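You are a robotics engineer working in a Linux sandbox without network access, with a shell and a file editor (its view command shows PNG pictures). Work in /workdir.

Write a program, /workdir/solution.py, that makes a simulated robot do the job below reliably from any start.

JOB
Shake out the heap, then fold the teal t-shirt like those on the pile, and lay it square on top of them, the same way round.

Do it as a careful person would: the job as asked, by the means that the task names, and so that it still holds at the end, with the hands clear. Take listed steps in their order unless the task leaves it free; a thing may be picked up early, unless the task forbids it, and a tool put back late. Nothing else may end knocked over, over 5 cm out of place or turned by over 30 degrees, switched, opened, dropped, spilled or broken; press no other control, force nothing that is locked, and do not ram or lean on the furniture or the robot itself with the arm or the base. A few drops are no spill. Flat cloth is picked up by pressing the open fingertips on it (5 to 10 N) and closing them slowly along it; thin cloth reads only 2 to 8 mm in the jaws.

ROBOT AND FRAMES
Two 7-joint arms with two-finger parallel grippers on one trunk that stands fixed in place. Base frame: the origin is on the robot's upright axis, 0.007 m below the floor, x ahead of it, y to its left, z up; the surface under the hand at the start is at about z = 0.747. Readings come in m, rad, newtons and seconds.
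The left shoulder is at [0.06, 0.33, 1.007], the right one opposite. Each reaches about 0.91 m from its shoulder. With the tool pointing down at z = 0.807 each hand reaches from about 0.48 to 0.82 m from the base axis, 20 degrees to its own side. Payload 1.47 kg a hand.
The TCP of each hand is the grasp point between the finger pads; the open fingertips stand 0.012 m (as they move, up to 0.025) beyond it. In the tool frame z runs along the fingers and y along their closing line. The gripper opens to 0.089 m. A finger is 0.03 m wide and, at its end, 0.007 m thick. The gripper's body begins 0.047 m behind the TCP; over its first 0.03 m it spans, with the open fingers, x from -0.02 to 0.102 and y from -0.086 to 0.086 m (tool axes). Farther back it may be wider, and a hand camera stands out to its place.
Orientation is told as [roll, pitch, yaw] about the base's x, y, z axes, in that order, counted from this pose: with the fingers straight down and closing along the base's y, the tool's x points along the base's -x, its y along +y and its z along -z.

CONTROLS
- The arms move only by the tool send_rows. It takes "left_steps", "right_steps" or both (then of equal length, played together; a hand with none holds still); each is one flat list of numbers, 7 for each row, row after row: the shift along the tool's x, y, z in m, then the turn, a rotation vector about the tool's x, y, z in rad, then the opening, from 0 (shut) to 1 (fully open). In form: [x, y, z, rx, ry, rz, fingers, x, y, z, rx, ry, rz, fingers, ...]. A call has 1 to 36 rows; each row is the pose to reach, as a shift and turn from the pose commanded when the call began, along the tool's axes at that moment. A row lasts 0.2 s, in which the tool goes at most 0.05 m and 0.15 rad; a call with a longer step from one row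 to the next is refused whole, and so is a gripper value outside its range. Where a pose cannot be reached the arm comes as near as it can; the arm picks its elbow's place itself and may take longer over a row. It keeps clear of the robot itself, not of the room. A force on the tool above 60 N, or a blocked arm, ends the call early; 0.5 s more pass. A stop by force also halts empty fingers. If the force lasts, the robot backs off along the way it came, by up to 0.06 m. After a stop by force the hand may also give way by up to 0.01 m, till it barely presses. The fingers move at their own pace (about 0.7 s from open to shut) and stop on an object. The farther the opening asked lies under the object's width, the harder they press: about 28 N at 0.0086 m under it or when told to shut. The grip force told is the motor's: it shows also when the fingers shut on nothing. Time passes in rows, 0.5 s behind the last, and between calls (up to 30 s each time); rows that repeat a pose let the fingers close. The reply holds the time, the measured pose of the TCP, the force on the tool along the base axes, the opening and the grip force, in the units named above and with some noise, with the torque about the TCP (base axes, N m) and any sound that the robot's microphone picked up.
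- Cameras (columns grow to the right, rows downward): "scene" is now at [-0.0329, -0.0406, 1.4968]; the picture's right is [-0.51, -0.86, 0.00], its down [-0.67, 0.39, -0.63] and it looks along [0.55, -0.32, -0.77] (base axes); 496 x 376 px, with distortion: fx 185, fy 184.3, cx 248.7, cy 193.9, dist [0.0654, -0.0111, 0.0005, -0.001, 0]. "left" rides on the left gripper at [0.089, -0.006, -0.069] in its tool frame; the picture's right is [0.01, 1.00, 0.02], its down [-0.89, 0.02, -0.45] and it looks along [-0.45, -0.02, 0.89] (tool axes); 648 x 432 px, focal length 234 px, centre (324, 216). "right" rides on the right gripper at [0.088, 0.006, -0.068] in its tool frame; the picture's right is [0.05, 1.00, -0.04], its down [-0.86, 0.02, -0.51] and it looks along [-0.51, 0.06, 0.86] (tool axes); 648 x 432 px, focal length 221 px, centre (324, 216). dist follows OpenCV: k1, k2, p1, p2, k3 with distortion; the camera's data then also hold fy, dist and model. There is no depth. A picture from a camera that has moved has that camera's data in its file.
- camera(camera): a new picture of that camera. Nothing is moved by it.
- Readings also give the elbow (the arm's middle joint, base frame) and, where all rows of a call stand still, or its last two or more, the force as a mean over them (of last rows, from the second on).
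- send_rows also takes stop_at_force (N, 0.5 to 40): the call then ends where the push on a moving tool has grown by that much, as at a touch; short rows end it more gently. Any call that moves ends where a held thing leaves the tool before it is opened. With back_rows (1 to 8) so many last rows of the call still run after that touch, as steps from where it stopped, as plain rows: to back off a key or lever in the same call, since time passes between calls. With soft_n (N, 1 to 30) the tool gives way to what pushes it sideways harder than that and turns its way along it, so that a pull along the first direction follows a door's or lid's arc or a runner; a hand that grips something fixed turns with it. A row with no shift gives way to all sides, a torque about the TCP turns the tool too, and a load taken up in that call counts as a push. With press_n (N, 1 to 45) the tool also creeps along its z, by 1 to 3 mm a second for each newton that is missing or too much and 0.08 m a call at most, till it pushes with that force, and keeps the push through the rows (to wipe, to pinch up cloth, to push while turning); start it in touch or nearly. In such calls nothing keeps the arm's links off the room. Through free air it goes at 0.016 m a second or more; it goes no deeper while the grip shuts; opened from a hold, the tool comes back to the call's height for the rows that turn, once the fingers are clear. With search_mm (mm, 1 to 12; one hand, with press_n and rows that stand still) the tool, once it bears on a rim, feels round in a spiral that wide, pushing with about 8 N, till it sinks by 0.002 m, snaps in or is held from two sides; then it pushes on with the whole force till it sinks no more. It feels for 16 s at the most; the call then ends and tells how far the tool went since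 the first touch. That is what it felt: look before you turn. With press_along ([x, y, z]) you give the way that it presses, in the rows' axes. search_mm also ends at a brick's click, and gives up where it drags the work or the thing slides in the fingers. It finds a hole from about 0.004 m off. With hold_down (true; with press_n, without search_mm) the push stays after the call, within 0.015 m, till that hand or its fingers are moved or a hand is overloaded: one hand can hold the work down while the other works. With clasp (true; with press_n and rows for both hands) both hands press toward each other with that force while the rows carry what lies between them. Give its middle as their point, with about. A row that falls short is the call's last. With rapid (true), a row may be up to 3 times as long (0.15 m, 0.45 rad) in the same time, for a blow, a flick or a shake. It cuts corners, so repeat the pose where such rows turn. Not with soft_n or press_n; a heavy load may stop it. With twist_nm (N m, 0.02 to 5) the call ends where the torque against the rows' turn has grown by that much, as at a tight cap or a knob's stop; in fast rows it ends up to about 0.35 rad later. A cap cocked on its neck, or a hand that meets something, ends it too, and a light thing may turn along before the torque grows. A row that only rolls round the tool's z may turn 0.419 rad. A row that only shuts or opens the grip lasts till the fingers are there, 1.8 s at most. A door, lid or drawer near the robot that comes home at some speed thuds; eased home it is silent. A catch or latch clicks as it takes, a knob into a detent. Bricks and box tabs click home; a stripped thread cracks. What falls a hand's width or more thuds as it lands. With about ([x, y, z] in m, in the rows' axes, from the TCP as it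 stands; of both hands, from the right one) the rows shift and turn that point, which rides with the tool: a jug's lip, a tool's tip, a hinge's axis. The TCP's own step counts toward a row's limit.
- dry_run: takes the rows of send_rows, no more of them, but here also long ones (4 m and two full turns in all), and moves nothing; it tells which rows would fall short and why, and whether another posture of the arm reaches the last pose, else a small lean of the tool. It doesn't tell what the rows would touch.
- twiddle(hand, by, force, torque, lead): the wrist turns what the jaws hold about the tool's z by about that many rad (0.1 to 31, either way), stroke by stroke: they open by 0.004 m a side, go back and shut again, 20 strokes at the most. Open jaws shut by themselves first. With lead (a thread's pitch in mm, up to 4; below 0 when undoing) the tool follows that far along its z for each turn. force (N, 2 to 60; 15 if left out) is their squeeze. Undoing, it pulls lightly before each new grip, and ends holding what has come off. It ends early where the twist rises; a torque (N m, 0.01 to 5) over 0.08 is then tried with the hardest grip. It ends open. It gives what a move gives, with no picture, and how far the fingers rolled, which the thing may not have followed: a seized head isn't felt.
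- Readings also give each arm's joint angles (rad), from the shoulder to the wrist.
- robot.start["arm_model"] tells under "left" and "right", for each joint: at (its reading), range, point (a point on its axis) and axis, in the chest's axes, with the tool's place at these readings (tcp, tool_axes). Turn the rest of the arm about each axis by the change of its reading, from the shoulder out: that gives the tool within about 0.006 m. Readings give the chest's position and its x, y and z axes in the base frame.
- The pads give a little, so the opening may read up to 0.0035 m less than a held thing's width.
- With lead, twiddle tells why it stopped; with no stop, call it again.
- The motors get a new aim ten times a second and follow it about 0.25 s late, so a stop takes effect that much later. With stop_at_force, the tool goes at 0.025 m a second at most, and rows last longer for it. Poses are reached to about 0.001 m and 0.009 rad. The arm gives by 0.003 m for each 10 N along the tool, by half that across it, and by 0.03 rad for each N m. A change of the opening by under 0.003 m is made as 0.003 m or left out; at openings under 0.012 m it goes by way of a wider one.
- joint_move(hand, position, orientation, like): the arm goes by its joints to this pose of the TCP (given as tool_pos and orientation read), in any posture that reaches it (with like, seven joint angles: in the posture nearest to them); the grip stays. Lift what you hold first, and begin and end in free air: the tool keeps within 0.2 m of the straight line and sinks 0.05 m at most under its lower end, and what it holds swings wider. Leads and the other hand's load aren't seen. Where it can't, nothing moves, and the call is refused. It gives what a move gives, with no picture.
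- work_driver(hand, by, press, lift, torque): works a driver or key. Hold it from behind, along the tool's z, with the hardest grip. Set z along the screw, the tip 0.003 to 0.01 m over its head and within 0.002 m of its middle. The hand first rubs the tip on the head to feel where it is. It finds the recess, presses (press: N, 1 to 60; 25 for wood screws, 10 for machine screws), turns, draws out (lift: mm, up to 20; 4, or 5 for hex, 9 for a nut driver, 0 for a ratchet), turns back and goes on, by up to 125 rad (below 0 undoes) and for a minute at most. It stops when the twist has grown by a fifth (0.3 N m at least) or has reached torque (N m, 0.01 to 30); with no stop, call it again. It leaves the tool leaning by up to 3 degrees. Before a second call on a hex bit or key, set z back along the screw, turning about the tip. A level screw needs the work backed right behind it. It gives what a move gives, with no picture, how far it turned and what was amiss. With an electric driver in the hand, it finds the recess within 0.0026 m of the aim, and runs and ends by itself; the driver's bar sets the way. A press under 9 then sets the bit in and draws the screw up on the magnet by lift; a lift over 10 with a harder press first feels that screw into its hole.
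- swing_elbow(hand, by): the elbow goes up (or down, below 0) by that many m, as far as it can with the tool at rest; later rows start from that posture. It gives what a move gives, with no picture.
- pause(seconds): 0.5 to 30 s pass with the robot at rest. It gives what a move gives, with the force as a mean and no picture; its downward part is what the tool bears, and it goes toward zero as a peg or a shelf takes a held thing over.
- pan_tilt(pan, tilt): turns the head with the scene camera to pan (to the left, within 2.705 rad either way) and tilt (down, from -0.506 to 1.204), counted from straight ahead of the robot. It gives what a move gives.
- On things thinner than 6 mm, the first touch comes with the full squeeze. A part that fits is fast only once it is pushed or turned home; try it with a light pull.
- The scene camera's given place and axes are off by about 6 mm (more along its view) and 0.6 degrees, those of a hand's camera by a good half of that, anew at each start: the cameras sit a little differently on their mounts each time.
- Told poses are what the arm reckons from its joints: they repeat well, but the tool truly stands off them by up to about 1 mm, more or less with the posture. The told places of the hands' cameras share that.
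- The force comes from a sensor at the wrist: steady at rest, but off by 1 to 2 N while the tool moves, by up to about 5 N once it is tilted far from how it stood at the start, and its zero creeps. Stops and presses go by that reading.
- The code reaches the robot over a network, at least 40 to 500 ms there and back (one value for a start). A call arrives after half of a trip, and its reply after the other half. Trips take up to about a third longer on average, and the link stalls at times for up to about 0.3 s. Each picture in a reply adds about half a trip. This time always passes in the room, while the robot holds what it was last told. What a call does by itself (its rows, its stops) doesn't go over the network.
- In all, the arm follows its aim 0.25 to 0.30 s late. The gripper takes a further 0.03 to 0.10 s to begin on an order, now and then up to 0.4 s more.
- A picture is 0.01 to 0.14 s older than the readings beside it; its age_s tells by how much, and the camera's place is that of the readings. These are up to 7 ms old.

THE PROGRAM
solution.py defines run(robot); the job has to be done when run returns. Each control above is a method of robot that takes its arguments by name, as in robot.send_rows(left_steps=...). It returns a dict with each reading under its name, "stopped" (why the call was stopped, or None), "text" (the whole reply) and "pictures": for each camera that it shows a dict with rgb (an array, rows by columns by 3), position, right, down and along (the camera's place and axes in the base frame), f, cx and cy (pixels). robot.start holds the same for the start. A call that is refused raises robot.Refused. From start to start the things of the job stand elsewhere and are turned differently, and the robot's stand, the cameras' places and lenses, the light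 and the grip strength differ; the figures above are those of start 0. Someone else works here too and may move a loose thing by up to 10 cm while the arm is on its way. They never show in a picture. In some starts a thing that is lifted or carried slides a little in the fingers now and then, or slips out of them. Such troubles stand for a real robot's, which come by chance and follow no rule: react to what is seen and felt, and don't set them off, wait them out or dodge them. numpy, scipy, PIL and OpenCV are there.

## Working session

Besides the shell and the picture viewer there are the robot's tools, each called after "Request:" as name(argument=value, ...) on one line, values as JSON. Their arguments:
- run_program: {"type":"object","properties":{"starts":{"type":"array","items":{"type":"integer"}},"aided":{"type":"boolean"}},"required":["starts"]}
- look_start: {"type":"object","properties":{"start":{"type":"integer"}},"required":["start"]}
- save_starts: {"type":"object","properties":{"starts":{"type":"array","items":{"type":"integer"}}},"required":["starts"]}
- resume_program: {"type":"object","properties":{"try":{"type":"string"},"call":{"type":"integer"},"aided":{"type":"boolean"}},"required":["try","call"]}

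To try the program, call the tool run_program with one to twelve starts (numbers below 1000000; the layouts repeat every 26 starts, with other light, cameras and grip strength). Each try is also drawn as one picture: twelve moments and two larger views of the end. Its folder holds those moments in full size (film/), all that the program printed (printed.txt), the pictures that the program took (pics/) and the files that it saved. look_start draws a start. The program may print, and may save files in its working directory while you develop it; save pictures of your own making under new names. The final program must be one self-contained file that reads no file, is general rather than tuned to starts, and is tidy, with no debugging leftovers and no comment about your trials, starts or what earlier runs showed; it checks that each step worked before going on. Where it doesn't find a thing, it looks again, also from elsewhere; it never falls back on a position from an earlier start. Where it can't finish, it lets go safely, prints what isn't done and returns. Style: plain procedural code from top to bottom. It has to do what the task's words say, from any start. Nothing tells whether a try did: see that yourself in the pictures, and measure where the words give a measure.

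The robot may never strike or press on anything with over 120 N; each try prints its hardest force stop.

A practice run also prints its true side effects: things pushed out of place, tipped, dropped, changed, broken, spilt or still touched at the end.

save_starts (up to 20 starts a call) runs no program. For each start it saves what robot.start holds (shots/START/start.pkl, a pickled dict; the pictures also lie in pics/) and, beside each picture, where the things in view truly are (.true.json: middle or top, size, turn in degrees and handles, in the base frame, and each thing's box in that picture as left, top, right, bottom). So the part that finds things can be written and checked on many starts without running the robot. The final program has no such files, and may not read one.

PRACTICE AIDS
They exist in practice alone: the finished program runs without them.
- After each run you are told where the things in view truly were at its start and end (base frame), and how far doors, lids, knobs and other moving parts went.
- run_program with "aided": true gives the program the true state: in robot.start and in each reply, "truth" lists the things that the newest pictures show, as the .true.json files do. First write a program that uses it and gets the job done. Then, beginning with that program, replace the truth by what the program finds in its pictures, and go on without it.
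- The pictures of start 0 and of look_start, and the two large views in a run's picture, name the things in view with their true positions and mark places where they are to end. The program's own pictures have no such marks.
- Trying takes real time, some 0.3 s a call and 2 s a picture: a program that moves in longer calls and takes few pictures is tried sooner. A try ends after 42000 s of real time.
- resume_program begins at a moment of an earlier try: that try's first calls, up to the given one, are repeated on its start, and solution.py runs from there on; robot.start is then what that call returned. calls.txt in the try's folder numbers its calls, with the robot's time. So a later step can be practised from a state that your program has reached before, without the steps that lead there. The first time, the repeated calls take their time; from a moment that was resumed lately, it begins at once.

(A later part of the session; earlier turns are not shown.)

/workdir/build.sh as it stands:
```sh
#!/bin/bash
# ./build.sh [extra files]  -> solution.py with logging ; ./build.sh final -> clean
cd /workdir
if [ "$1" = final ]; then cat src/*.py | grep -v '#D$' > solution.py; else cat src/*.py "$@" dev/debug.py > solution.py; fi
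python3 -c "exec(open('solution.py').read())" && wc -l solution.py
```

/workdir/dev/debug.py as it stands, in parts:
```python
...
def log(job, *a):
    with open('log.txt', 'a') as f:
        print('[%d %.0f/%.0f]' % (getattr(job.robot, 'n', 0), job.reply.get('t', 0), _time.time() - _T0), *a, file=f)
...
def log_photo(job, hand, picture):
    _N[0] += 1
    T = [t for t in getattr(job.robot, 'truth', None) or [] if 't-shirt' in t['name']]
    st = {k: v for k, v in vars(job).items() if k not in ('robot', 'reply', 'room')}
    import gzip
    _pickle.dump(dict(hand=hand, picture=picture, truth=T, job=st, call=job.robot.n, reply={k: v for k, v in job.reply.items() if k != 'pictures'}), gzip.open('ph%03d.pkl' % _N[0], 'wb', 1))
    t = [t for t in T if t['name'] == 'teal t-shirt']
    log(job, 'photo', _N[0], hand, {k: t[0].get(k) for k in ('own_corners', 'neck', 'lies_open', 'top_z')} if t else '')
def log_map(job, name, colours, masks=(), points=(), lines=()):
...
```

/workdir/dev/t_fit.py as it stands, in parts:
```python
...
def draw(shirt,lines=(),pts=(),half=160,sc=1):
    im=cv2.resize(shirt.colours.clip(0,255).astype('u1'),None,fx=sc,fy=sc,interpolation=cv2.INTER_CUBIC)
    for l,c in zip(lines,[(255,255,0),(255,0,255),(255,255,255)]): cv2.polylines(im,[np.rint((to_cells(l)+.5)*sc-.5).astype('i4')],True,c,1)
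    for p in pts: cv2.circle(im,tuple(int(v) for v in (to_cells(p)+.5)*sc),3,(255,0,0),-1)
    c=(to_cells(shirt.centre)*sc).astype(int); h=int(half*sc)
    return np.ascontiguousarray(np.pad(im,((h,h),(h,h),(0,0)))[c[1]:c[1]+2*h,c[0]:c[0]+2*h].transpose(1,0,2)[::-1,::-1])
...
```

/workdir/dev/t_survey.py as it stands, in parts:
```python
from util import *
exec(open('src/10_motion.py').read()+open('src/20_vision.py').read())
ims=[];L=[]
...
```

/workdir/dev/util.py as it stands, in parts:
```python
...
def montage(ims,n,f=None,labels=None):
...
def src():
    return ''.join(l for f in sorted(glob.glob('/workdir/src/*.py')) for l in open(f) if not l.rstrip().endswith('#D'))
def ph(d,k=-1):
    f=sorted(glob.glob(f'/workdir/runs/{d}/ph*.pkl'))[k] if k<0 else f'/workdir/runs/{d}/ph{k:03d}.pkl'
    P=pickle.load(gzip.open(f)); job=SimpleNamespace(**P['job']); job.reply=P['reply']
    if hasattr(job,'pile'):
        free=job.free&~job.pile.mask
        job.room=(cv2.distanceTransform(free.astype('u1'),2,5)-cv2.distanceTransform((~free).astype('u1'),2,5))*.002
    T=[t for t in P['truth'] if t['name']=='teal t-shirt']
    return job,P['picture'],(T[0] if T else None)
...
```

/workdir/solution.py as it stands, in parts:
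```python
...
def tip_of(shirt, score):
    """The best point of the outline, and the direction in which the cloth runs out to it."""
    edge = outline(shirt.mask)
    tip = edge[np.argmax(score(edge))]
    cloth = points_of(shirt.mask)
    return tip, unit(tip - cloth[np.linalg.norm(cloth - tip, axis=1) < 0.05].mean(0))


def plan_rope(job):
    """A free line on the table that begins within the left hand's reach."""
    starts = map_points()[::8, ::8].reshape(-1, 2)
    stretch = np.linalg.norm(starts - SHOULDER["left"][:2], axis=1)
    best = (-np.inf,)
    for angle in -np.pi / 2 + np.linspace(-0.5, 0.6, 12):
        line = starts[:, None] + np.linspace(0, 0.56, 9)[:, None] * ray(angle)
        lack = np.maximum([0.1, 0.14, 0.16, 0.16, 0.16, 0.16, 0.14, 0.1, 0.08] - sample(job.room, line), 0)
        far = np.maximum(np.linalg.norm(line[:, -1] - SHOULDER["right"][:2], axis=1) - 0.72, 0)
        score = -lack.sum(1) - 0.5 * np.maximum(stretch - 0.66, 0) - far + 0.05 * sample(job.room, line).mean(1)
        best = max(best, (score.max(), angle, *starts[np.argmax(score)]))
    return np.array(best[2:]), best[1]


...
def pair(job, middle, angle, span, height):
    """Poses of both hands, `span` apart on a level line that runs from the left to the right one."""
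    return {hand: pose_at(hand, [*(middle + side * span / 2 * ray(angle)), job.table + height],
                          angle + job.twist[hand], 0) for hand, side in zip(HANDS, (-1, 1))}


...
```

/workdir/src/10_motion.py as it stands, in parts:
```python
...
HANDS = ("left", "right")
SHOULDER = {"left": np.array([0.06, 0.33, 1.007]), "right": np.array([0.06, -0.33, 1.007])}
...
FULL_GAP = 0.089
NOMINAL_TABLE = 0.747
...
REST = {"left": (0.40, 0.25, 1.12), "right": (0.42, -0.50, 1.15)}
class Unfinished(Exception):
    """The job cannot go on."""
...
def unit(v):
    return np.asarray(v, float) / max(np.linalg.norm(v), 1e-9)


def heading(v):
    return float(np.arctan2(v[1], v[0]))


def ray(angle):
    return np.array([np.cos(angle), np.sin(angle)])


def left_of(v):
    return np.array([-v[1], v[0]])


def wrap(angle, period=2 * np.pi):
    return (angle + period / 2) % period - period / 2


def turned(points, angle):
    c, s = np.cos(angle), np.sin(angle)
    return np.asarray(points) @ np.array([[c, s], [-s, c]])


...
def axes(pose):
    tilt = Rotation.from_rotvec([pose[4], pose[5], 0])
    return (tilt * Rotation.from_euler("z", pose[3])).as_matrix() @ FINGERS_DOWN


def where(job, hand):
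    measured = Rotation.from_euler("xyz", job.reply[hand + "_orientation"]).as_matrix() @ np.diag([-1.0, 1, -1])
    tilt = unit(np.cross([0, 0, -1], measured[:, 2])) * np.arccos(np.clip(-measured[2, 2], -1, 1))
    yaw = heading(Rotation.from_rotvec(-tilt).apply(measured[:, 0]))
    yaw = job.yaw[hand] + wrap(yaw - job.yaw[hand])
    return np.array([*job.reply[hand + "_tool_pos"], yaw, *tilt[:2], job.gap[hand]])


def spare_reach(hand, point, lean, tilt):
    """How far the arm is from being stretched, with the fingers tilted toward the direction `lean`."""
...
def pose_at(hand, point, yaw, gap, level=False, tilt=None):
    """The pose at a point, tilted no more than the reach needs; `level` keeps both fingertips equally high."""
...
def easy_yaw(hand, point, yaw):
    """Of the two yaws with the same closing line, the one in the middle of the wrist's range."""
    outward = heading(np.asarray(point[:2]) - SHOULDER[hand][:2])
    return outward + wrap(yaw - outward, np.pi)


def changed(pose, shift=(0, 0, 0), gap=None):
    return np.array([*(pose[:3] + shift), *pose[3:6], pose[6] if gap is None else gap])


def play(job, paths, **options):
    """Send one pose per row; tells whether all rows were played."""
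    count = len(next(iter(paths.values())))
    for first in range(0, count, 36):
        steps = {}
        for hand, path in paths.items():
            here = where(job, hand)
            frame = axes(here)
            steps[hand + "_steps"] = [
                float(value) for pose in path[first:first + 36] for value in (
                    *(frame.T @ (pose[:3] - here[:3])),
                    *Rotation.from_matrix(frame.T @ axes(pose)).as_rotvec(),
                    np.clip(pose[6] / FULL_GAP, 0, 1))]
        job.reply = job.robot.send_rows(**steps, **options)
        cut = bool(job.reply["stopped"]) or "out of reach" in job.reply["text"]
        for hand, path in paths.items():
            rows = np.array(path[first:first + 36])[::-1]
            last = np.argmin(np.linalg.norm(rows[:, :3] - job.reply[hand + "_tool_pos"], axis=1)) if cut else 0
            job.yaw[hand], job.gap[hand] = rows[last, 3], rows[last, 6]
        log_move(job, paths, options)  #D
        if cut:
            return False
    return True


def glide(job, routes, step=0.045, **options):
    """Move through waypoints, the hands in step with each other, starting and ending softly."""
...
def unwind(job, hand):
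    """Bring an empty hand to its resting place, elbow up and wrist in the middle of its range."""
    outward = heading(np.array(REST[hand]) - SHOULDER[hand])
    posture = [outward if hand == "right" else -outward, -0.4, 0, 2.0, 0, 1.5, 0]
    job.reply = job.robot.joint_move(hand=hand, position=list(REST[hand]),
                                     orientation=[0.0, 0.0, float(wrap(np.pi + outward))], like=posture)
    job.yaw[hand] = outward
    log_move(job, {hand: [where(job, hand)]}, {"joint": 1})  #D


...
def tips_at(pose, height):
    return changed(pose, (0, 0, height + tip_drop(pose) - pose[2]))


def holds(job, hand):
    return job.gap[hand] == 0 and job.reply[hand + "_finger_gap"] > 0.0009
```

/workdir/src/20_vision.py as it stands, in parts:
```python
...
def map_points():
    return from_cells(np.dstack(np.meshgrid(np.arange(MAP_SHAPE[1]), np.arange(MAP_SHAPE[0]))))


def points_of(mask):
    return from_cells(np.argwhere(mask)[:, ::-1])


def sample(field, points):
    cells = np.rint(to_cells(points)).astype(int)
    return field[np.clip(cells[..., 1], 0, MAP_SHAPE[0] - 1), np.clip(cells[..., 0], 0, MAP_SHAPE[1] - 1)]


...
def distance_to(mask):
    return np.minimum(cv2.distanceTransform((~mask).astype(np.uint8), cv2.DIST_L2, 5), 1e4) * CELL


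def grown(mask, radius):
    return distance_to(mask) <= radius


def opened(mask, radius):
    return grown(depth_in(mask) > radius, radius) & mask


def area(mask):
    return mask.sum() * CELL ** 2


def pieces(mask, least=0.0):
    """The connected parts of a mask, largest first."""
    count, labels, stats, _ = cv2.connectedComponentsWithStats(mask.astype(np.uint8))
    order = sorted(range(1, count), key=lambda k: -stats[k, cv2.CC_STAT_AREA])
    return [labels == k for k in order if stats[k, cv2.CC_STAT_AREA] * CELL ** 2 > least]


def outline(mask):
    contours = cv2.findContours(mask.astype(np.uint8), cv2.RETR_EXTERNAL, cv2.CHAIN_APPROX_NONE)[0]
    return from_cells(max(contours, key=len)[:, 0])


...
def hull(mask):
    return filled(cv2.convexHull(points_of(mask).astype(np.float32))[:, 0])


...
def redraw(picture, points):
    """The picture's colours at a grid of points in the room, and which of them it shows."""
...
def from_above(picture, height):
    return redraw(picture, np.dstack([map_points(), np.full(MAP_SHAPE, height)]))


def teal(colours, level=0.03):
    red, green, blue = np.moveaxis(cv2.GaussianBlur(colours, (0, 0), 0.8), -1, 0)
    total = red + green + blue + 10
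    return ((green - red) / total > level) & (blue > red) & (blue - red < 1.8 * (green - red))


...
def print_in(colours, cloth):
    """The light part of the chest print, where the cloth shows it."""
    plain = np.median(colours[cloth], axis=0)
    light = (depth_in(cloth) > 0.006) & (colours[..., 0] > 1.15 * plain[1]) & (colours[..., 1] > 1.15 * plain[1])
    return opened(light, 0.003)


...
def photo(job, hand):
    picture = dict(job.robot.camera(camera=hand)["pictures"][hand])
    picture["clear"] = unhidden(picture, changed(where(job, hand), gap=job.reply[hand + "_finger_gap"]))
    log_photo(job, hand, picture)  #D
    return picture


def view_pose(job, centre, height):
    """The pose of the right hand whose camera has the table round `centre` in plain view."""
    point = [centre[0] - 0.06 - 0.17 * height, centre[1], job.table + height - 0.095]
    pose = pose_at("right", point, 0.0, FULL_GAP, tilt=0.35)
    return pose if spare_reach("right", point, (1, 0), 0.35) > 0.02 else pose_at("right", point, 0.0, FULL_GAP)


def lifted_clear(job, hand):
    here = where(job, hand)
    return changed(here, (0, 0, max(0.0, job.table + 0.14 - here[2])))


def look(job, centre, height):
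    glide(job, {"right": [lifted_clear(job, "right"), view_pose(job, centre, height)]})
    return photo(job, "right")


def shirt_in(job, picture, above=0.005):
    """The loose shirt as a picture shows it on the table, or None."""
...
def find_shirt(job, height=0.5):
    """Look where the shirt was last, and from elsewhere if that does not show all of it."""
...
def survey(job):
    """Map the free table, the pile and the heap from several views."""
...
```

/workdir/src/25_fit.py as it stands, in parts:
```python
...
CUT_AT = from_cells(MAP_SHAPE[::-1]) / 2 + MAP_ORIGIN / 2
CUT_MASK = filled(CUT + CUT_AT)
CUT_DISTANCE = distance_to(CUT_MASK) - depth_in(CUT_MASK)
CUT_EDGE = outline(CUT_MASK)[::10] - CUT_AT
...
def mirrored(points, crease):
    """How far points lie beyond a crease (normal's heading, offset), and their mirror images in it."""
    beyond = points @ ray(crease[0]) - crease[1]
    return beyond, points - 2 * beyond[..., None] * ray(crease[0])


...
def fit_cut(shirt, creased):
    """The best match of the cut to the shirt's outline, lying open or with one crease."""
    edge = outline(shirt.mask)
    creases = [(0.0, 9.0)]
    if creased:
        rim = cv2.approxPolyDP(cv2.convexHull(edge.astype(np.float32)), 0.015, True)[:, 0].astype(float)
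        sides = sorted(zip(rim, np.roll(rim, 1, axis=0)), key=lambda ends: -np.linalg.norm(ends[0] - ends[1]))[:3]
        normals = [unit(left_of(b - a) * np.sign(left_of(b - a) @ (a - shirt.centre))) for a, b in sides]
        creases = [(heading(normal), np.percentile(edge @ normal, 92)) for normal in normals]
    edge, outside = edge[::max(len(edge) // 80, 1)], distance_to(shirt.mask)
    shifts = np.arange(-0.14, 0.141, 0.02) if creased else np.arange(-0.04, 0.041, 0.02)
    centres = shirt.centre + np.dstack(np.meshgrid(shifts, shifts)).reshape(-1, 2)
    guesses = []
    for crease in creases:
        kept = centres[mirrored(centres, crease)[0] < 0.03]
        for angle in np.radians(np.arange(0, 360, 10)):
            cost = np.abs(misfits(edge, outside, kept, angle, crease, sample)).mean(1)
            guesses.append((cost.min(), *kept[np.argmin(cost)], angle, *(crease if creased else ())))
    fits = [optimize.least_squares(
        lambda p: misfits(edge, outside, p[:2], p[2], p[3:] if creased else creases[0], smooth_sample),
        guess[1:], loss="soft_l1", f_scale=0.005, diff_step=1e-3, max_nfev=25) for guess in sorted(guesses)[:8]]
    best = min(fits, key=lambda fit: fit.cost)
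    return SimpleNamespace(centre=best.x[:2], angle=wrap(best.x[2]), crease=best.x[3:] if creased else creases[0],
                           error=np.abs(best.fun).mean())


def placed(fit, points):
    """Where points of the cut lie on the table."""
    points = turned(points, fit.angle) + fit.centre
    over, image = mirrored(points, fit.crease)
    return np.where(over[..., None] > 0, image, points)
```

View /workdir/view/a.png

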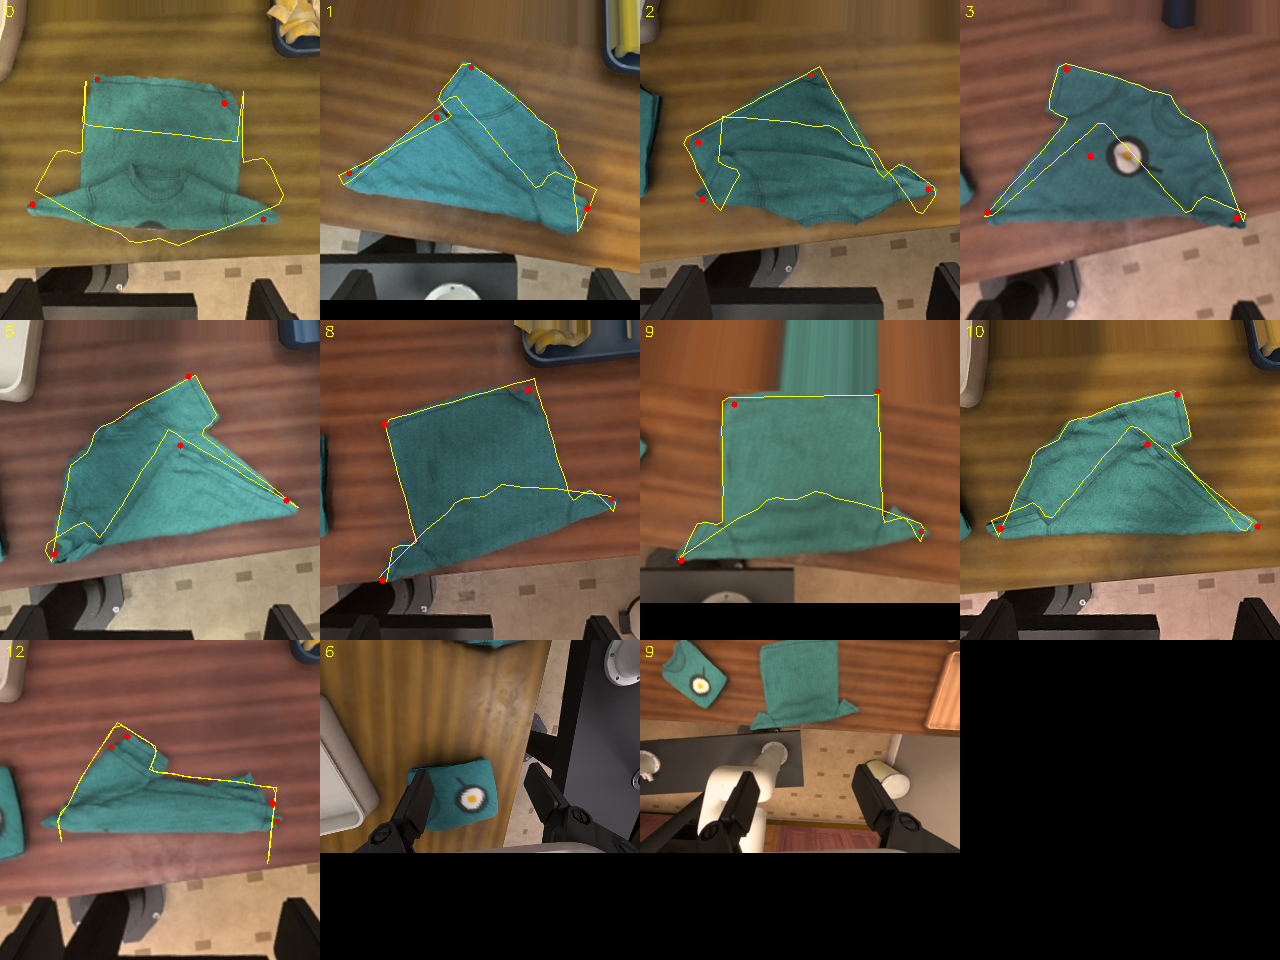

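```bash
cd /workdir; cat > dev/ed.py <<'E'
import re
def sub(f,a,b,n=1):
    f='/workdir/src/'+f if '/' not in f else f
    s=open(f).read(); assert a in s,(f,a); assert n==0 or s.count(a)==n,(f,a,s.count(a)); open(f,'w').write(s.replace(a,b))
def fn(name,new):
    """replace the top-level function `name` wherever it is in src/"""
    import glob
    for f in sorted(glob.glob('/workdir/src/*.py')):
        s=open(f).read()
        m=re.search(r'^def %s\(.*?(?=^\S|\Z)'%name,s+'',re.S|re.M)
        if m:
            old=m.group(0); tail=old[len(old.rstrip('\n')):]
            open(f,'w').write(s.replace(old,new.strip('\n')+tail if new.strip() else '')); return
    raise KeyError(name)
E
cat > /tmp/p.py <<'E'
import sys; sys.path.insert(0,'/workdir/dev')
from ed import *
sub('25_fit.py',"""        rim = cv2.approxPolyDP(cv2.convexHull(edge.astype(np.float32)), 0.015, True)[:, 0].astype(float)
        sides = sorted(zip(rim, np.roll(rim, 1, axis=0)), key=lambda ends: -np.linalg.norm(ends[0] - ends[1]))[:3]
        normals = [unit(left_of(b - a) * np.sign(left_of(b - a) @ (a - shirt.centre))) for a, b in sides]
        creases = [(heading(normal), np.percentile(edge @ normal, 92)) for normal in normals]
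""","""        normals = np.radians(np.arange(0, 360, 3))
        offsets = edge @ ray(normals)
        rims = np.percentile(offsets, 90, axis=0)
        straight = np.exp(-((offsets - rims) / 0.015) ** 2).sum(0)
        peaks = np.flatnonzero(straight == ndimage.maximum_filter1d(straight, 11, mode="wrap"))
        creases = [(normals[k], rims[k]) for k in peaks[np.argsort(-straight[peaks])[:4]]]
""")
fn('view_pose','''
def camera_mount(job, hand):
    """Where a hand's camera sits in the tool's frame, and the tilt that points its clear view straight down."""
    picture, pose = job.robot.start["pictures"].get(hand) or photo(job, hand), where(job, hand)
    lens = (picture["position"] - pose[:3]) @ axes(pose)
    top_row = (picture["along"] - picture["down"] * picture["cy"] / picture["f"]) @ axes(pose)
    aim = unit(top_row) + unit(np.array([0, 0, 0.012]) - lens)
    return lens, np.arctan2(-aim[0], aim[2])


def view_pose(job, centre, height):
    """The pose of the right hand that brings its camera over `centre`, as nearly as the arm reaches."""
    lens, tilt = job.mount
    pose = pose_at("right", [*centre, job.table + height], 0.0, FULL_GAP, tilt=tilt)
    pose[:3] -= axes(pose) @ lens
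    pose[0] = max(pose[0], 0.27)
    while spare_reach("right", pose[:3], (1, 0), tilt) < 0.02:
        pose[:3] += 0.01 * unit(SHOULDER["right"] - pose[:3])
    return pose
''')
sub('10_motion.py',"""        for hand, path in paths.items():
            rows = np.array(path[first:first + 36])[::-1]
            last = np.argmin(np.linalg.norm(rows[:, :3] - job.reply[hand + "_tool_pos"], axis=1)) if cut else 0
            job.yaw[hand], job.gap[hand] = rows[last, 3], rows[last, 6]
""","""        for hand, path in paths.items():
            rows = np.array(path[first:first + 36])
            last = np.argmin(np.linalg.norm(rows[:, :3] - job.reply[hand + "_tool_pos"], axis=1)) if cut else -1
            job.yaw[hand], job.gap[hand] = rows[last, 3], rows[last, 6]
            if cut:
                job.gap[hand] = 0 if job.reply[hand + "_grasp_force"] > 10 else job.reply[hand + "_finger_gap"]
""")
E
python3 /tmp/p.py
cat > src/30_unfold.py <<'E'

# ---------------------------------------------------------------- taking and letting go

def stretch_of(hand, points):
    return np.linalg.norm(np.asarray(points)[..., :2] - SHOULDER[hand][:2], axis=-1)


def pinch_yaw(job, hand, point, yaw):
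    """The yaw nearest to the wanted one at which the hand gets down to a point without leaning far."""
    outward = easy_yaw(hand, point, heading(point - SHOULDER[hand][:2]))
    for turn in np.linspace(0, wrap(outward - yaw, np.pi), 12):
        lean = ray(yaw + turn) * np.sign(np.cos(yaw + turn - outward))
        if spare_reach(hand, [*point, job.table + 0.02], lean, np.linspace(0, 0.55, 6)).max() > 0.018:
            break
    return yaw + turn


def pinch(job, grips, gap=0.045, thick=0.012):
    """Press the open fingertips on the cloth and close them along it; tells whether all hands hold it.

    A grip is the point between the fingers, the yaw, and the hand's sideways shift while it closes.
    """
    routes = {}
    for hand, (point, yaw, _) in grips.items():
        down = tips_at(pose_at(hand, [*point, job.table + 0.02], yaw, gap, level=True), job.table + thick)
        along = axes(down)[:, 2]
        down[:2] += along[:2] / along[2] * 0.008
        above = pose_at(hand, [*point, job.table + thick + 0.1], yaw, gap, level=True)
        routes[hand] = [lifted_clear(job, hand), above, changed(down, (0, 0, 0.02)), down]
    if not glide(job, routes):
        return False
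    play(job, {hand: [changed(where(job, hand), (*(part * shift), 0), gap * (1 - part)) for part in np.linspace(0, 1, 7)]
               for hand, (_, _, shift) in grips.items()}, press_n=7)
    return all(holds(job, hand) for hand in grips)


def let_go(job, sweeps, gap=0.03):
    """Open the fingers and draw them up out of the cloth, brushing the held end flat along `sweeps`."""
    stroke = ((0, 0), (0, 0), (0.4, 0.002), (0.8, 0.008), (1, 0.03), (1, 0.07))
    play(job, {hand: [changed(where(job, hand), (*(part * np.asarray(sweep)), rise), gap) for part, rise in stroke]
               for hand, sweep in sweeps.items()})


def park(job, hand):
    outward = heading(np.array(REST[hand]) - SHOULDER[hand])
    if np.linalg.norm(where(job, hand)[:3] - REST[hand]) > 0.01:
        if not glide(job, {hand: [lifted_clear(job, hand), pose_at(hand, REST[hand], outward, FULL_GAP)]}):
            unwind(job, hand)


def set_down(job):
    """Whatever went wrong: lower what is still held onto the free table, and clear both hands."""
    holding = [hand for hand in HANDS if holds(job, hand)]
    for hand in HANDS:
        if hand not in holding[-1:]:
            play(job, {hand: [changed(where(job, hand), gap=0.04)] * 3})
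            park(job, hand)
    if holding:
        lay_rope(job, holding[-1])
        park(job, holding[-1])


def shake(job, *hands):
    poses = {hand: where(job, hand) for hand in hands}
    play(job, {hand: [changed(pose, (0, 0, -drop)) for drop in (0.08, 0.08, 0, 0, 0.08, 0.08, 0)]
               for hand, pose in poses.items()}, rapid=True)


# ---------------------------------------------------------------- shaking out

ROPE = 0.47
SHOW_AT, SHOW_HEIGHT = np.array([0.50, -0.22]), 0.56
HANG_ORIGIN = np.array([0.35, 0.0])
HOLDS = {"hem": (-0.215, 0.157), "sleeve": (0.115, 0.250), "cuff": (0.065, 0.225), "shoulder": (0.180, 0.120)}
# Two places to hang the shirt by, whether they lie on the same side, and how far from open that leaves it.
PAIRS = [("hem", "hem", False, 0.0), ("shoulder", "shoulder", False, 0.0), ("hem", "cuff", True, 0.0),
         ("sleeve", "sleeve", False, 1.0), ("hem", "sleeve", False, 1.3)]


def tip_of(shirt, score):
    """The best point of the outline, and the direction in which the cloth runs out to it."""
    edge = outline(shirt.mask)
    tip = edge[np.argmax(score(edge))]
    cloth = points_of(shirt.mask)
    return tip, unit(tip - cloth[np.linalg.norm(cloth - tip, axis=1) < 0.04].mean(0))


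def plan_rope(job):
    """A free line on the table that begins within the left hand's reach."""
    starts = map_points()[::8, ::8].reshape(-1, 2)
    best = (-np.inf,)
    for angle in -np.pi / 2 + np.linspace(-0.5, 0.6, 12):
        line = starts[:, None] + np.linspace(0, ROPE + 0.04, 9)[:, None] * ray(angle)
        room = sample(job.room, line)
        lack = np.maximum([0.09, 0.11, 0.13, 0.14, 0.14, 0.14, 0.13, 0.1, 0.08] - room, 0).sum(1)
        left, right = stretch_of("left", starts), stretch_of("right", line[:, -1])
        score = (0.05 * room.mean(1) - lack - 0.3 * np.maximum(left - 0.66, 0) - 3 * np.maximum(left - 0.76, 0)
                 - np.maximum(right - 0.70, 0))
        best = max(best, (score.max(), angle, *starts[np.argmax(score)]))
    return np.array(best[2:]), best[1]


def lay_rope(job, hand, turn=0.0):
    """Lift what one hand holds, shake it out, and trail it onto the table with its lowest end first."""
    start, angle = plan_rope(job)
    length = ROPE if hand == "right" else 0.04
    poses = [pose_at(hand, [*(start + along * length * ray(angle)), job.table + height], angle + turn, 0)
             for along, height in ((-0.08, 0.62), (0.02, 0.50), (0.5, 0.27), (1, 0.04))]
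    glide(job, {hand: [lifted_clear(job, hand), poses[0]]})
    if holds(job, hand):
        shake(job, hand)
    laid = holds(job, hand) and glide(job, {hand: poses[1:]})
    let_go(job, {hand: 0.02 * ray(angle)})
    job.shirt_at = start + ray(angle) * length / 2
    job.rope = angle if laid and hand == "right" else None


def arms_gap(left, right):
    """Seen from above, how far each hand keeps from the other arm."""
    gaps = []
    for point, end, shoulder in ((left, right, SHOULDER["right"][:2]), (right, left, SHOULDER["left"][:2])):
        arm, offset = end - shoulder, point - shoulder
        part = np.clip((arm * offset).sum(-1) / (arm * arm).sum(-1), 0, 1)
        side = np.sign((arm[..., 0] * offset[..., 1] - arm[..., 1] * offset[..., 0]) * -shoulder[1])
        gaps.append(np.linalg.norm(offset - part[..., None] * arm, axis=-1) * np.where(part < 1, side, 1))
    return np.minimum(*gaps)


def awkwardness(job, left, right):
    """How hard it is to pinch at two points of the table at once; 1 is about the limit."""
    cost = (np.maximum(0.21 - arms_gap(left, right), 0) / 0.05) ** 2
    for hand, point in zip(HANDS, (left, right)):
        cost += (np.maximum(stretch_of(hand, point) - 0.68, 0) / 0.15) ** 4
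        cost += (np.maximum(0.24 - stretch_of(hand, point), 0) / 0.05) ** 2
        cost += (np.maximum(0.045 - sample(job.room, point), 0) / 0.025) ** 2
    return cost


def open_pairs(fit):
    """The pairs of holds that lie bare in a fitted shape: (rank, left point, right point, names)."""
    def bare(name, side):
        point = np.array(HOLDS[name]) * (1, side)
        over, image = mirrored(turned(point, fit.angle) + fit.centre, fit.crease)
        covered = sample(CUT_DISTANCE, turned(image - fit.centre, -fit.angle) + CUT_AT) < 0.025
        return placed(fit, point) if not covered or abs(over) < 0.035 and name in ("hem", "sleeve") else None

    found = []
    for first, second, same_side, rank in PAIRS:
        for side in (1, -1):
            a, b = bare(first, side), bare(second, side if same_side else -side)
            if a is not None and b is not None:
                found += [(rank, a, b, (first, second))] + [(rank, b, a, (second, first))] * (first != second)
    return found


def take_two(job, left, right):
    """Pinch the shirt at two points, the pads along the line between them."""
    line = heading(right - left)
    yaws = {hand: pinch_yaw(job, hand, point, line) for hand, point in zip(HANDS, (left, right))}
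    job.twist = {hand: yaws[hand] - line for hand in HANDS}
    return pinch(job, {hand: (point, yaws[hand], np.zeros(2)) for hand, point in zip(HANDS, (left, right))})


def both_at(job, middle, angle, span, height):
    """Poses of both hands, `span` apart on a level line that runs from the left to the right one."""
    return {hand: pose_at(hand, [*(middle + side * span / 2 * ray(angle)), job.table + height],
                          angle + job.twist[hand], 0) for hand, side in zip(HANDS, (-1, 1))}


def carry(job, stations, mover=glide, **options):
    poses = [both_at(job, *station) for station in stations]
    return mover(job, {hand: [both[hand] for both in poses] for hand in HANDS}, **options)


def both_hold(job):
    return all(holds(job, hand) for hand in HANDS)


def hand_line(job):
    left, right = (where(job, hand)[:2] for hand in HANDS)
    return (left + right) / 2, heading(right - left), np.linalg.norm(right - left)


def hanging_view(job):
    """The shirt between the hands, drawn onto the upright plane through them, the left one at HANG_ORIGIN."""
    picture = job.robot.camera(camera="scene")["pictures"]["scene"]
    log_photo(job, "scene", picture)  #D
    _, angle, span = hand_line(job)
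    flat = map_points() - HANG_ORIGIN
    points = where(job, "left")[:3] + flat[..., :1] * np.array([*ray(angle), 0]) + flat[..., 1:] * np.array([0, 0, 1])
    colours, seen = redraw(picture, points)
    sight = points - picture["position"]
    behind = picture["position"] + sight * (job.pile.top - picture["position"][2]) / np.minimum(sight[..., 2:], -1e-3)
    seen &= ~sample(grown(job.pile.mask, 0.02), behind[..., :2]) & (flat[..., 1] < 0.04)
    found = pieces(opened(teal(colours, 0.09) & seen, 0.006), 0.015)
    if not found:
        return None
    top = (np.abs(flat[..., 1]) < 0.004) & hull(found[0])
    mask = ndimage.binary_fill_holes(found[0] | top)
    return SimpleNamespace(mask=mask, colours=colours, print=print_in(colours, mask), centre=points_of(mask).mean(0))


def plan_lay(job, shape, span, pairs, ways):
    """Where the hands should end, and which way the shirt should trail from them.

    `shape` and `pairs` are given along the hands' line from its middle, and by depth under it.
    Way 1 puts the shirt beyond the hands, way -1 on the robot's side of them.
    """
    middles = map_points()[::10, ::10].reshape(-1, 2)
    middles = middles[(sample(job.room, middles) > 0) & (stretch_of("left", middles) < 1.1)]
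    depth = shape[:, 1].max()
    best = (np.inf,)
    for way in ways:
        for angle in -np.pi / 2 + np.linspace(-0.8, 1.0, 19):
            def at(points):
                return middles[:, None] + turned(np.asarray(points) * (1, way), angle)

            throw = depth - (FLING_GAIN if way > 0 else -0.02)
            ends = at([(side * span / 2, out) for out in (0, throw) for side in (-1, 1)])
            cost = (np.maximum(0.03 - sample(job.room, at(shape)), 0) ** 2).mean(1) / 0.015 ** 2
            cost += (np.maximum(0.035 - sample(job.room, ends[:, :2]), 0) ** 2).sum(1) / 0.02 ** 2
            cost += (np.maximum(0.21 - arms_gap(ends[:, ::2], ends[:, 1::2]), 0) ** 2).sum(1) / 0.03 ** 2
            for index, hand in enumerate(HANDS):
                stretch = stretch_of(hand, ends[:, index::2])
                cost += 50 * (stretch > (0.845, 0.86)).any(1) + 3 * np.maximum(stretch - 0.72, 0).sum(1)
                cost += (np.maximum(0.27 - stretch, 0) ** 2).sum(1) / 0.05 ** 2
            if pairs:
                cost += np.min([rank + np.minimum(awkwardness(job, *at([left, right]).swapaxes(0, 1)), 3)
                                for rank, left, right in pairs], axis=0)
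            cost += 0.1 * (angle + np.pi / 2) ** 2
            best = min(best, (cost.min(), way, angle, *middles[np.argmin(cost)]))
    log(job, "lay plan", np.array(best))  #D
    return np.array(best[3:]), best[2], best[1]


FLING_GAIN = 0.12


def spread(job, taut, opens):
    """Lift the shirt with both hands, stretch and shake it, and lay it out on the table."""
    middle, angle, span = hand_line(job)
    level = -np.pi / 2
    carry(job, [(middle, angle, min(span, taut) - 0.02, 0.12), (SHOW_AT, level, taut - 0.03, SHOW_HEIGHT)])
    if both_hold(job):
        carry(job, [(SHOW_AT, level, taut + 0.12, SHOW_HEIGHT)], stop_at_force=1.5)
    if both_hold(job):
        shake(job, *HANDS)
    hanging = both_hold(job) and hanging_view(job)
    if not hanging:
        return False
    span = hand_line(job)[2] - 0.015

    def from_line(points):
        return (points - HANG_ORIGIN - (span / 2, 0)) * (1, -1)

    fit = fit_cut(hanging, True)
    log_map(job, "hang", hanging.colours, [hanging.mask, hanging.print], [HANG_ORIGIN], [placed(fit, CUT_EDGE)])  #D
    log(job, "hanging: span", span, "error", fit.error, "open", area(hanging.mask) / area(CUT_MASK), "print", area(hanging.print))  #D
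    shape = from_line(outline(hanging.mask)[::12])
    pairs = [(rank, from_line(left), from_line(right)) for rank, left, right, _ in open_pairs(fit)]
    ways = [1, -1]
    if opens:
        pairs, ways = [], [1 if area(hanging.print) > 0.0004 else -1]
    end, angle, way = plan_lay(job, shape, span, pairs if fit.error < 0.012 else [], ways)
    out, depth = way * left_of(ray(angle)), shape[:, 1].max()
    job.shirt_at = end + out * depth / 2

    def stations(*steps):
        return [(end + out * ahead, angle, span, height) for ahead, height in steps]

    if way > 0:
        far, high = depth - FLING_GAIN, depth + 0.07
        back = max(far - 0.3, -0.03)
        laid = carry(job, stations((back, high))) and carry(job, stations(
            (0.7 * back + 0.3 * far, high), (0.3 * back + 0.7 * far, high), (far, high - 0.02),
            (far - 0.01, high - 0.14), (0.8 * far, max(high - 0.26, 0.1)), (0.6 * far, max(high - 0.37, 0.08)),
            (0.42 * far, 0.07), (0.26 * far, 0.05), (0.12 * far, 0.04), (0.03 * far, 0.037), (0, 0.035)), play, rapid=True)
    else:
        laid = carry(job, stations((depth + 0.03, depth + 0.08), (depth, depth), (depth / 2, depth / 2), (0, 0.035)))
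    if laid:
        let_go(job, dict.fromkeys(HANDS, -0.02 * out * (way > 0)))
        park(job, "left")
    return laid


def shake_out(job):
    """Work from the heap to a shirt that lies open on its face; returns the view of it."""
    for _ in range(7):
        shirt = find_shirt(job)
        flat, fit = fit_cut(shirt, False), fit_cut(shirt, True)
        log(job, "STATE flat", flat.error, "creased", fit.error, "open", area(shirt.mask) / area(CUT_MASK), "print", area(shirt.print))  #D
        if flat.error < 0.012 and area(shirt.print) < 0.0004:
            return shirt
        rope, job.rope = job.rope, None
        options = [(rank + awkwardness(job, left, right), rank, left, right, names)
                   for rank, left, right, names in open_pairs(fit) if fit.error < 0.009 and awkwardness(job, left, right) < 1.2]
        if options:
            _, rank, left, right, names = min(options, key=lambda option: option[0])
            points = []
            for guess, name in zip((left, right), names):
                outward = unit(guess - shirt.centre) * (0.9 if name in ("hem", "sleeve") else 0)
                tip, out = tip_of(shirt, lambda edge: edge @ outward - np.linalg.norm(edge - guess, axis=1))
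                points.append(tip - (0.022 if name in ("hem", "sleeve") else 0.014) * out)
            log(job, "PAIR", names, points)  #D
            log_map(job, "pair_" + "_".join(names), shirt.colours, [shirt.mask], points, [placed(fit, CUT_EDGE)])  #D
            done = take_two(job, *points) and spread(job, np.linalg.norm(points[0] - points[1]), rank < 1)
        else:
            core = distance_to(opened(shirt.mask, 0.04))
            if rope is None:
                ends = [tip_of(shirt, lambda edge: sample(core, edge) - 2 * np.maximum(0.05 - sample(job.room, edge), 0))]
            else:
                ends = [tip_of(shirt, lambda edge: side * edge @ ray(rope)) for side in (-1, 1)]
            points = [tip - 0.018 * out for tip, out in ends]
            length = np.linalg.norm(points[0] - points[-1])
            log(job, "ROPE", length, points)  #D
            log_map(job, "rope", shirt.colours, [shirt.mask], points)  #D
            if length > 0.41 and awkwardness(job, *points) < 1.2:
                done = take_two(job, *points) and spread(job, length, False)
            else:
                yaw = pinch_yaw(job, "right", points[0], easy_yaw("right", points[0], heading(ends[0][1])))
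                done = pinch(job, {"right": (points[0], yaw, np.zeros(2))})
                if done:
                    lay_rope(job, "right", np.pi * (ray(yaw) @ ends[0][1] < 0))
        if not done:
            set_down(job)
    raise Unfinished("the t-shirt would not come to lie open")

E
cat > src/40_fold.py <<'E'

# ---------------------------------------------------------------- folding

def take_edge(job, tip, out, bite, yaw=None, gap=0.045, thick=0.012):
    """Pinch an edge: one finger stays `bite` inside it, and the other sweeps the edge up against that one."""
    point = tip + (gap / 2 - bite) * out
    yaw = easy_yaw("right", point, heading(left_of(out))) if yaw is None else yaw
    return pinch(job, {"right": (point, pinch_yaw(job, "right", point, yaw), -out * gap * VARIANT["shift"])}, gap, thick)


def turn_over(job, tip, out, crease, bite=0.035, land=0.012):
    """Take the edge at `tip` and carry it over a crease to its mirror image."""
    held = tip - bite * out
    beyond, target = mirrored(held, crease)
    turn = 2 * wrap(crease[0] - heading(out))
    yaw = easy_yaw("right", held, heading(left_of(out)) + turn / 2) - turn / 2
    done = take_edge(job, tip, out, bite, yaw)
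    if done:
        start = where(job, "right")
        route = []
        for phase in np.linspace(0, np.pi, 9)[1:]:
            part = (1 - np.cos(phase)) / 2
            height = job.table + land * part + 0.004 + beyond * (0.4 * np.sin(phase) + 0.9 * min(part, 1 - part))
            point = start[:2] + part * (target - start[:2])
            route.append(tips_at(pose_at("right", [*point, height], start[3] + part * (yaw + turn - start[3]), 0), height))
        done = glide(job, {"right": route}) and holds(job, "right")
    let_go(job, {"right": -0.04 * ray(crease[0]) * done})
    return done


def fold(job, shirt):
    fit = fit_cut(shirt, False)
    along = ray(fit.angle)
    for side in (1, -1):
        across = side * left_of(along)
        top, bottom = fit.centre + 0.2 * along + 0.088 * across, fit.centre - 0.215 * along + 0.074 * across
        normal = unit(left_of(top - bottom)) * side
        crease = (heading(normal), top @ normal)
        for station in (0.075, -0.19)[::VARIANT["order"]]:
            tip, out = tip_of(shirt, lambda edge: edge @ across - np.abs((edge - fit.centre) @ along - station))
            out = normal if station < 0 else ray(crease[0] + np.clip(wrap(heading(out) - crease[0]), -0.45, 0.45))
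            log_map(job, "fold", shirt.colours, [shirt.mask], [tip, tip - 0.035 * out], [placed(fit, CUT_EDGE), np.array([top, bottom])])  #D
            turn_over(job, tip, out, crease)
            shirt = find_shirt(job, 0.45)
    edge = outline(shirt.mask)
    low, high = np.percentile(edge @ along, [3, 99])
    middle = np.mean(np.percentile(edge[edge @ along < low + 0.06] @ left_of(along), [3, 97]))
    tip = tip_of(shirt, lambda edge: -edge @ along - 3 * np.abs(edge @ left_of(along) - middle))[0]
    log_map(job, "fold", shirt.colours, [shirt.mask], [tip])  #D
    turn_over(job, tip, -along, (fit.angle + np.pi, -(tip @ along + high - 0.015) / 2), 0.04, 0.02)
    shirt = find_shirt(job, 0.35)
    edge = outline(shirt.mask)
    low, high = np.percentile(edge @ along, [2, 98])
    middle = np.mean(np.percentile(edge[edge @ along > high - 0.08] @ left_of(along), [3, 97]))
    tip = high * along + middle * left_of(along)
    log_map(job, "fold", shirt.colours, [shirt.mask], [tip])  #D
    bite = 0.06
    turn = wrap(job.pile.angle + np.pi - fit.angle)
    outward = heading(tip - SHOULDER["right"][:2]), heading(job.pile.centre - SHOULDER["right"][:2])
    yaw, turn = min(((fit.angle + np.pi * (k + 0.5), turn + 2 * np.pi * j) for k in range(-3, 3) for j in (-1, 0, 1)),
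                    key=lambda option: max(abs(option[0] - outward[0]), abs(sum(option) - outward[1])))
    if take_edge(job, tip, along, bite, yaw, 0.07, 0.025):
        hang = high - low - bite
        toward = ray(job.pile.angle)
        end = job.pile.centre + ((high - low) / 2 - bite) * toward
        here = where(job, "right")
        route = [(here[:2] - 0.4 * hang * along, job.table + 0.6 * hang, here[3]), (here[:2] - 0.8 * hang * along, job.pile.top + hang + 0.05, here[3])]
        route += [(end - back * toward, job.pile.top + rise, here[3] + turn) for back, rise in ((hang + 0.02, hang + 0.05),)]
        glide(job, {"right": [tips_at(pose_at("right", [*point, z], yaw, 0), z) for point, z, yaw in route]})
        log_photo(job, "scene", job.robot.camera(camera="scene")["pictures"]["scene"])  #D
        route = [(end - back * toward, job.pile.top + rise, here[3] + turn) for back, rise in ((hang, hang), (0.6 * hang, 0.72 * hang), (0.2 * hang, 0.35 * hang), (0, 0.015))]
        glide(job, {"right": [tips_at(pose_at("right", [*point, z], yaw, 0), z) for point, z, yaw in route]}, 0.03)
        log_photo(job, "scene", job.robot.camera(camera="scene")["pictures"]["scene"])  #D
        let_go(job, {"right": 0.06 * toward}, 0.05)
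    picture = look(job, job.pile.centre, 0.36)
    log_map(job, "fold_end", from_above(picture, job.pile.top + 0.02)[0], [job.pile.mask])  #D

E
cat > src/90_run.py <<'E'

def run(robot):
    job = SimpleNamespace(robot=robot, reply=robot.start, table=NOMINAL_TABLE, rope=None,
                          yaw=dict.fromkeys(HANDS, 0.0), gap=dict.fromkeys(HANDS, FULL_GAP))
    job.mount = camera_mount(job, "right")
    try:
        for hand in HANDS:
            unwind(job, hand)
        job.reply = robot.pan_tilt(pan=heading(SHOW_AT), tilt=0.65)
        survey(job)
        fold(job, shake_out(job))
    except Unfinished as trouble:
        print("Not done:", trouble)
E
cat > dev/variant.py <<'E'

import os as _os, re as _re
_START = int((_re.findall(r'start(\d+)', _os.getcwd()) or [0])[0])
VARIANT = dict(order=1 if _START % 2 else -1, shift=0.45 if _START % 4 < 2 else 0.2)
PAIRS[1 + (_START % 3 == 0)] = PAIRS[1 + (_START % 3 == 0)][:3] + (0.8,)
E
./build.sh dev/variant.py; cat > dev/a.py <<'E'
from t_fit import *
import t_fit
ims=[];L=[]
class R:
    def camera(s,camera): return {'pictures':{'scene':s.p}}
for s,k in ((0,11),(1,12),(2,12),(3,9),(5,9),(8,11),(9,11),(10,12)):
    job,p,T=ph(f'006_start{s}',k); job.robot=R(); job.robot.p=p
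    h=hanging_view(job); fit=fit_cut(h,True); span=hand_line(job)[2]
    fl=lambda q:(q-HANG_ORIGIN-(span/2,0))*(1,-1)
    pairs=[(r,fl(a),fl(b)) for r,a,b,_ in open_pairs(fit)]; t=time.time()
    shape=fl(outline(h.mask)[::12])
    end,ang,way=plan_lay(job,shape,span,pairs,[1,-1])
    print(s,fit.error,area(h.print),set(n for *_,n in open_pairs(fit)),end,ang,way,time.time()-t,plan_rope(job))
    ims.append(draw(h,[placed(fit,CUT_EDGE)],sc=.7));L.append(s)
    job,p,T=ph(f'006_start{s}'); sh=shirt_in(job,p); f2=fit_cut(sh,True); print('   ',f2.error,[(n,round(float(awkwardness(job,a,b)),1)) for r,a,b,n in open_pairs(f2) if awkwardness(job,a,b)<3])
    ims.append(draw(sh,[end+turned(shape*(1,way),ang)],half=230,sc=.49));L.append(s)
montage(ims,8,'view/a.png',L)
E
python3 dev/a.py
```

```text
995 solution.py
0 0.007043604991270444 0.0 {('hem', 'sleeve'), ('hem', 'hem'), ('sleeve', 'hem'), ('sleeve', 'sleeve')} [ 0.66 -0.23] -1.2707963267948965 -1 0.25438523292541504 (array([ 0.484, -0.174]), np.float64(-1.5707963267948966))
    0.004284452536934271 [(('hem', 'hem'), 0.7), (('sleeve', 'sleeve'), 0.0), (('sleeve', 'hem'), 0.0), (('hem', 'sleeve'), 0.7)]
1 0.009964488196326816 0.0009599999999999999 {('hem', 'sleeve'), ('hem', 'cuff'), ('sleeve', 'sleeve'), ('cuff', 'hem'), ('sleeve', 'hem')} [ 0.54 -0.37] -1.5707963267948966 -1 0.19561052322387695 (array([ 0.5  , -0.158]), np.float64(-1.8707963267948966))
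    0.003664885998113787 [(('sleeve', 'sleeve'), 2.0), (('hem', 'sleeve'), 0.0)]
2 0.0066829852139785005 0.0 {('hem', 'sleeve'), ('hem', 'hem'), ('sleeve', 'hem')} [ 0.38 -0.43] -1.5707963267948966 1 0.16203522682189941 (array([ 0.516, -0.142]), np.float64(-1.5707963267948966))
    0.006148916628490328 [(('hem', 'hem'), 0.0), (('hem', 'sleeve'), 0.0)]
3 0.004859704769633037 0.0 {('hem', 'sleeve'), ('hem', 'cuff'), ('sleeve', 'sleeve'), ('cuff', 'hem'), ('sleeve', 'hem')} [ 0.7  -0.01] -1.2707963267948965 -1 0.20051336288452148 (array([ 0.436, -0.206]), np.float64(-1.0707963267948966))
    0.002247038482510746 [(('hem', 'cuff'), 1.8), (('hem', 'sleeve'), 1.8)]
5 0.005679420630422164 0.0029 {('cuff', 'hem'), ('shoulder', 'shoulder'), ('hem', 'cuff')} [ 0.66 -0.35] -1.3707963267948966 -1 0.17500591278076172 (array([ 0.484, -0.174]), np.float64(-1.3707963267948964))
    0.0027443949652326965 [(('shoulder', 'shoulder'), 2.0), (('sleeve', 'sleeve'), 0.0), (('sleeve', 'hem'), 0.0)]
8 0.0044297307282253765 0.0 {('hem', 'sleeve'), ('hem', 'hem'), ('sleeve', 'hem'), ('sleeve', 'sleeve')} [ 0.38 -0.39] -1.1707963267948964 1 0.26631832122802734 (array([ 0.388, -0.238]), np.float64(-1.2707963267948965))
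    0.0035083059976324053 [(('hem', 'hem'), 1.3), (('sleeve', 'sleeve'), 2.0), (('hem', 'sleeve'), 0.2)]
9 0.0025370740994845055 0.0 {('hem', 'sleeve'), ('hem', 'hem'), ('sleeve', 'hem'), ('sleeve', 'sleeve')} [ 0.62 -0.35] -1.5707963267948966 -1 0.23764657974243164 (array([ 0.34 , -0.254]), np.float64(-1.5707963267948966))
    0.002499207096088779 [(('hem', 'hem'), 0.3), (('hem', 'sleeve'), 0.3)]
10 0.003355983849668735 0.002864 {('shoulder', 'shoulder'), ('hem', 'sleeve'), ('hem', 'cuff'), ('sleeve', 'sleeve'), ('cuff', 'hem'), ('sleeve', 'hem')} [ 0.6  -0.41] -1.4707963267948965 -1 0.22113442420959473 (array([ 0.5  , -0.158]), np.float64(-1.5707963267948966))
    0.0026757044078260773 [(('shoulder', 'shoulder'), 0.6), (('sleeve', 'sleeve'), 0.3), (('sleeve', 'hem'), 0.3)]
```

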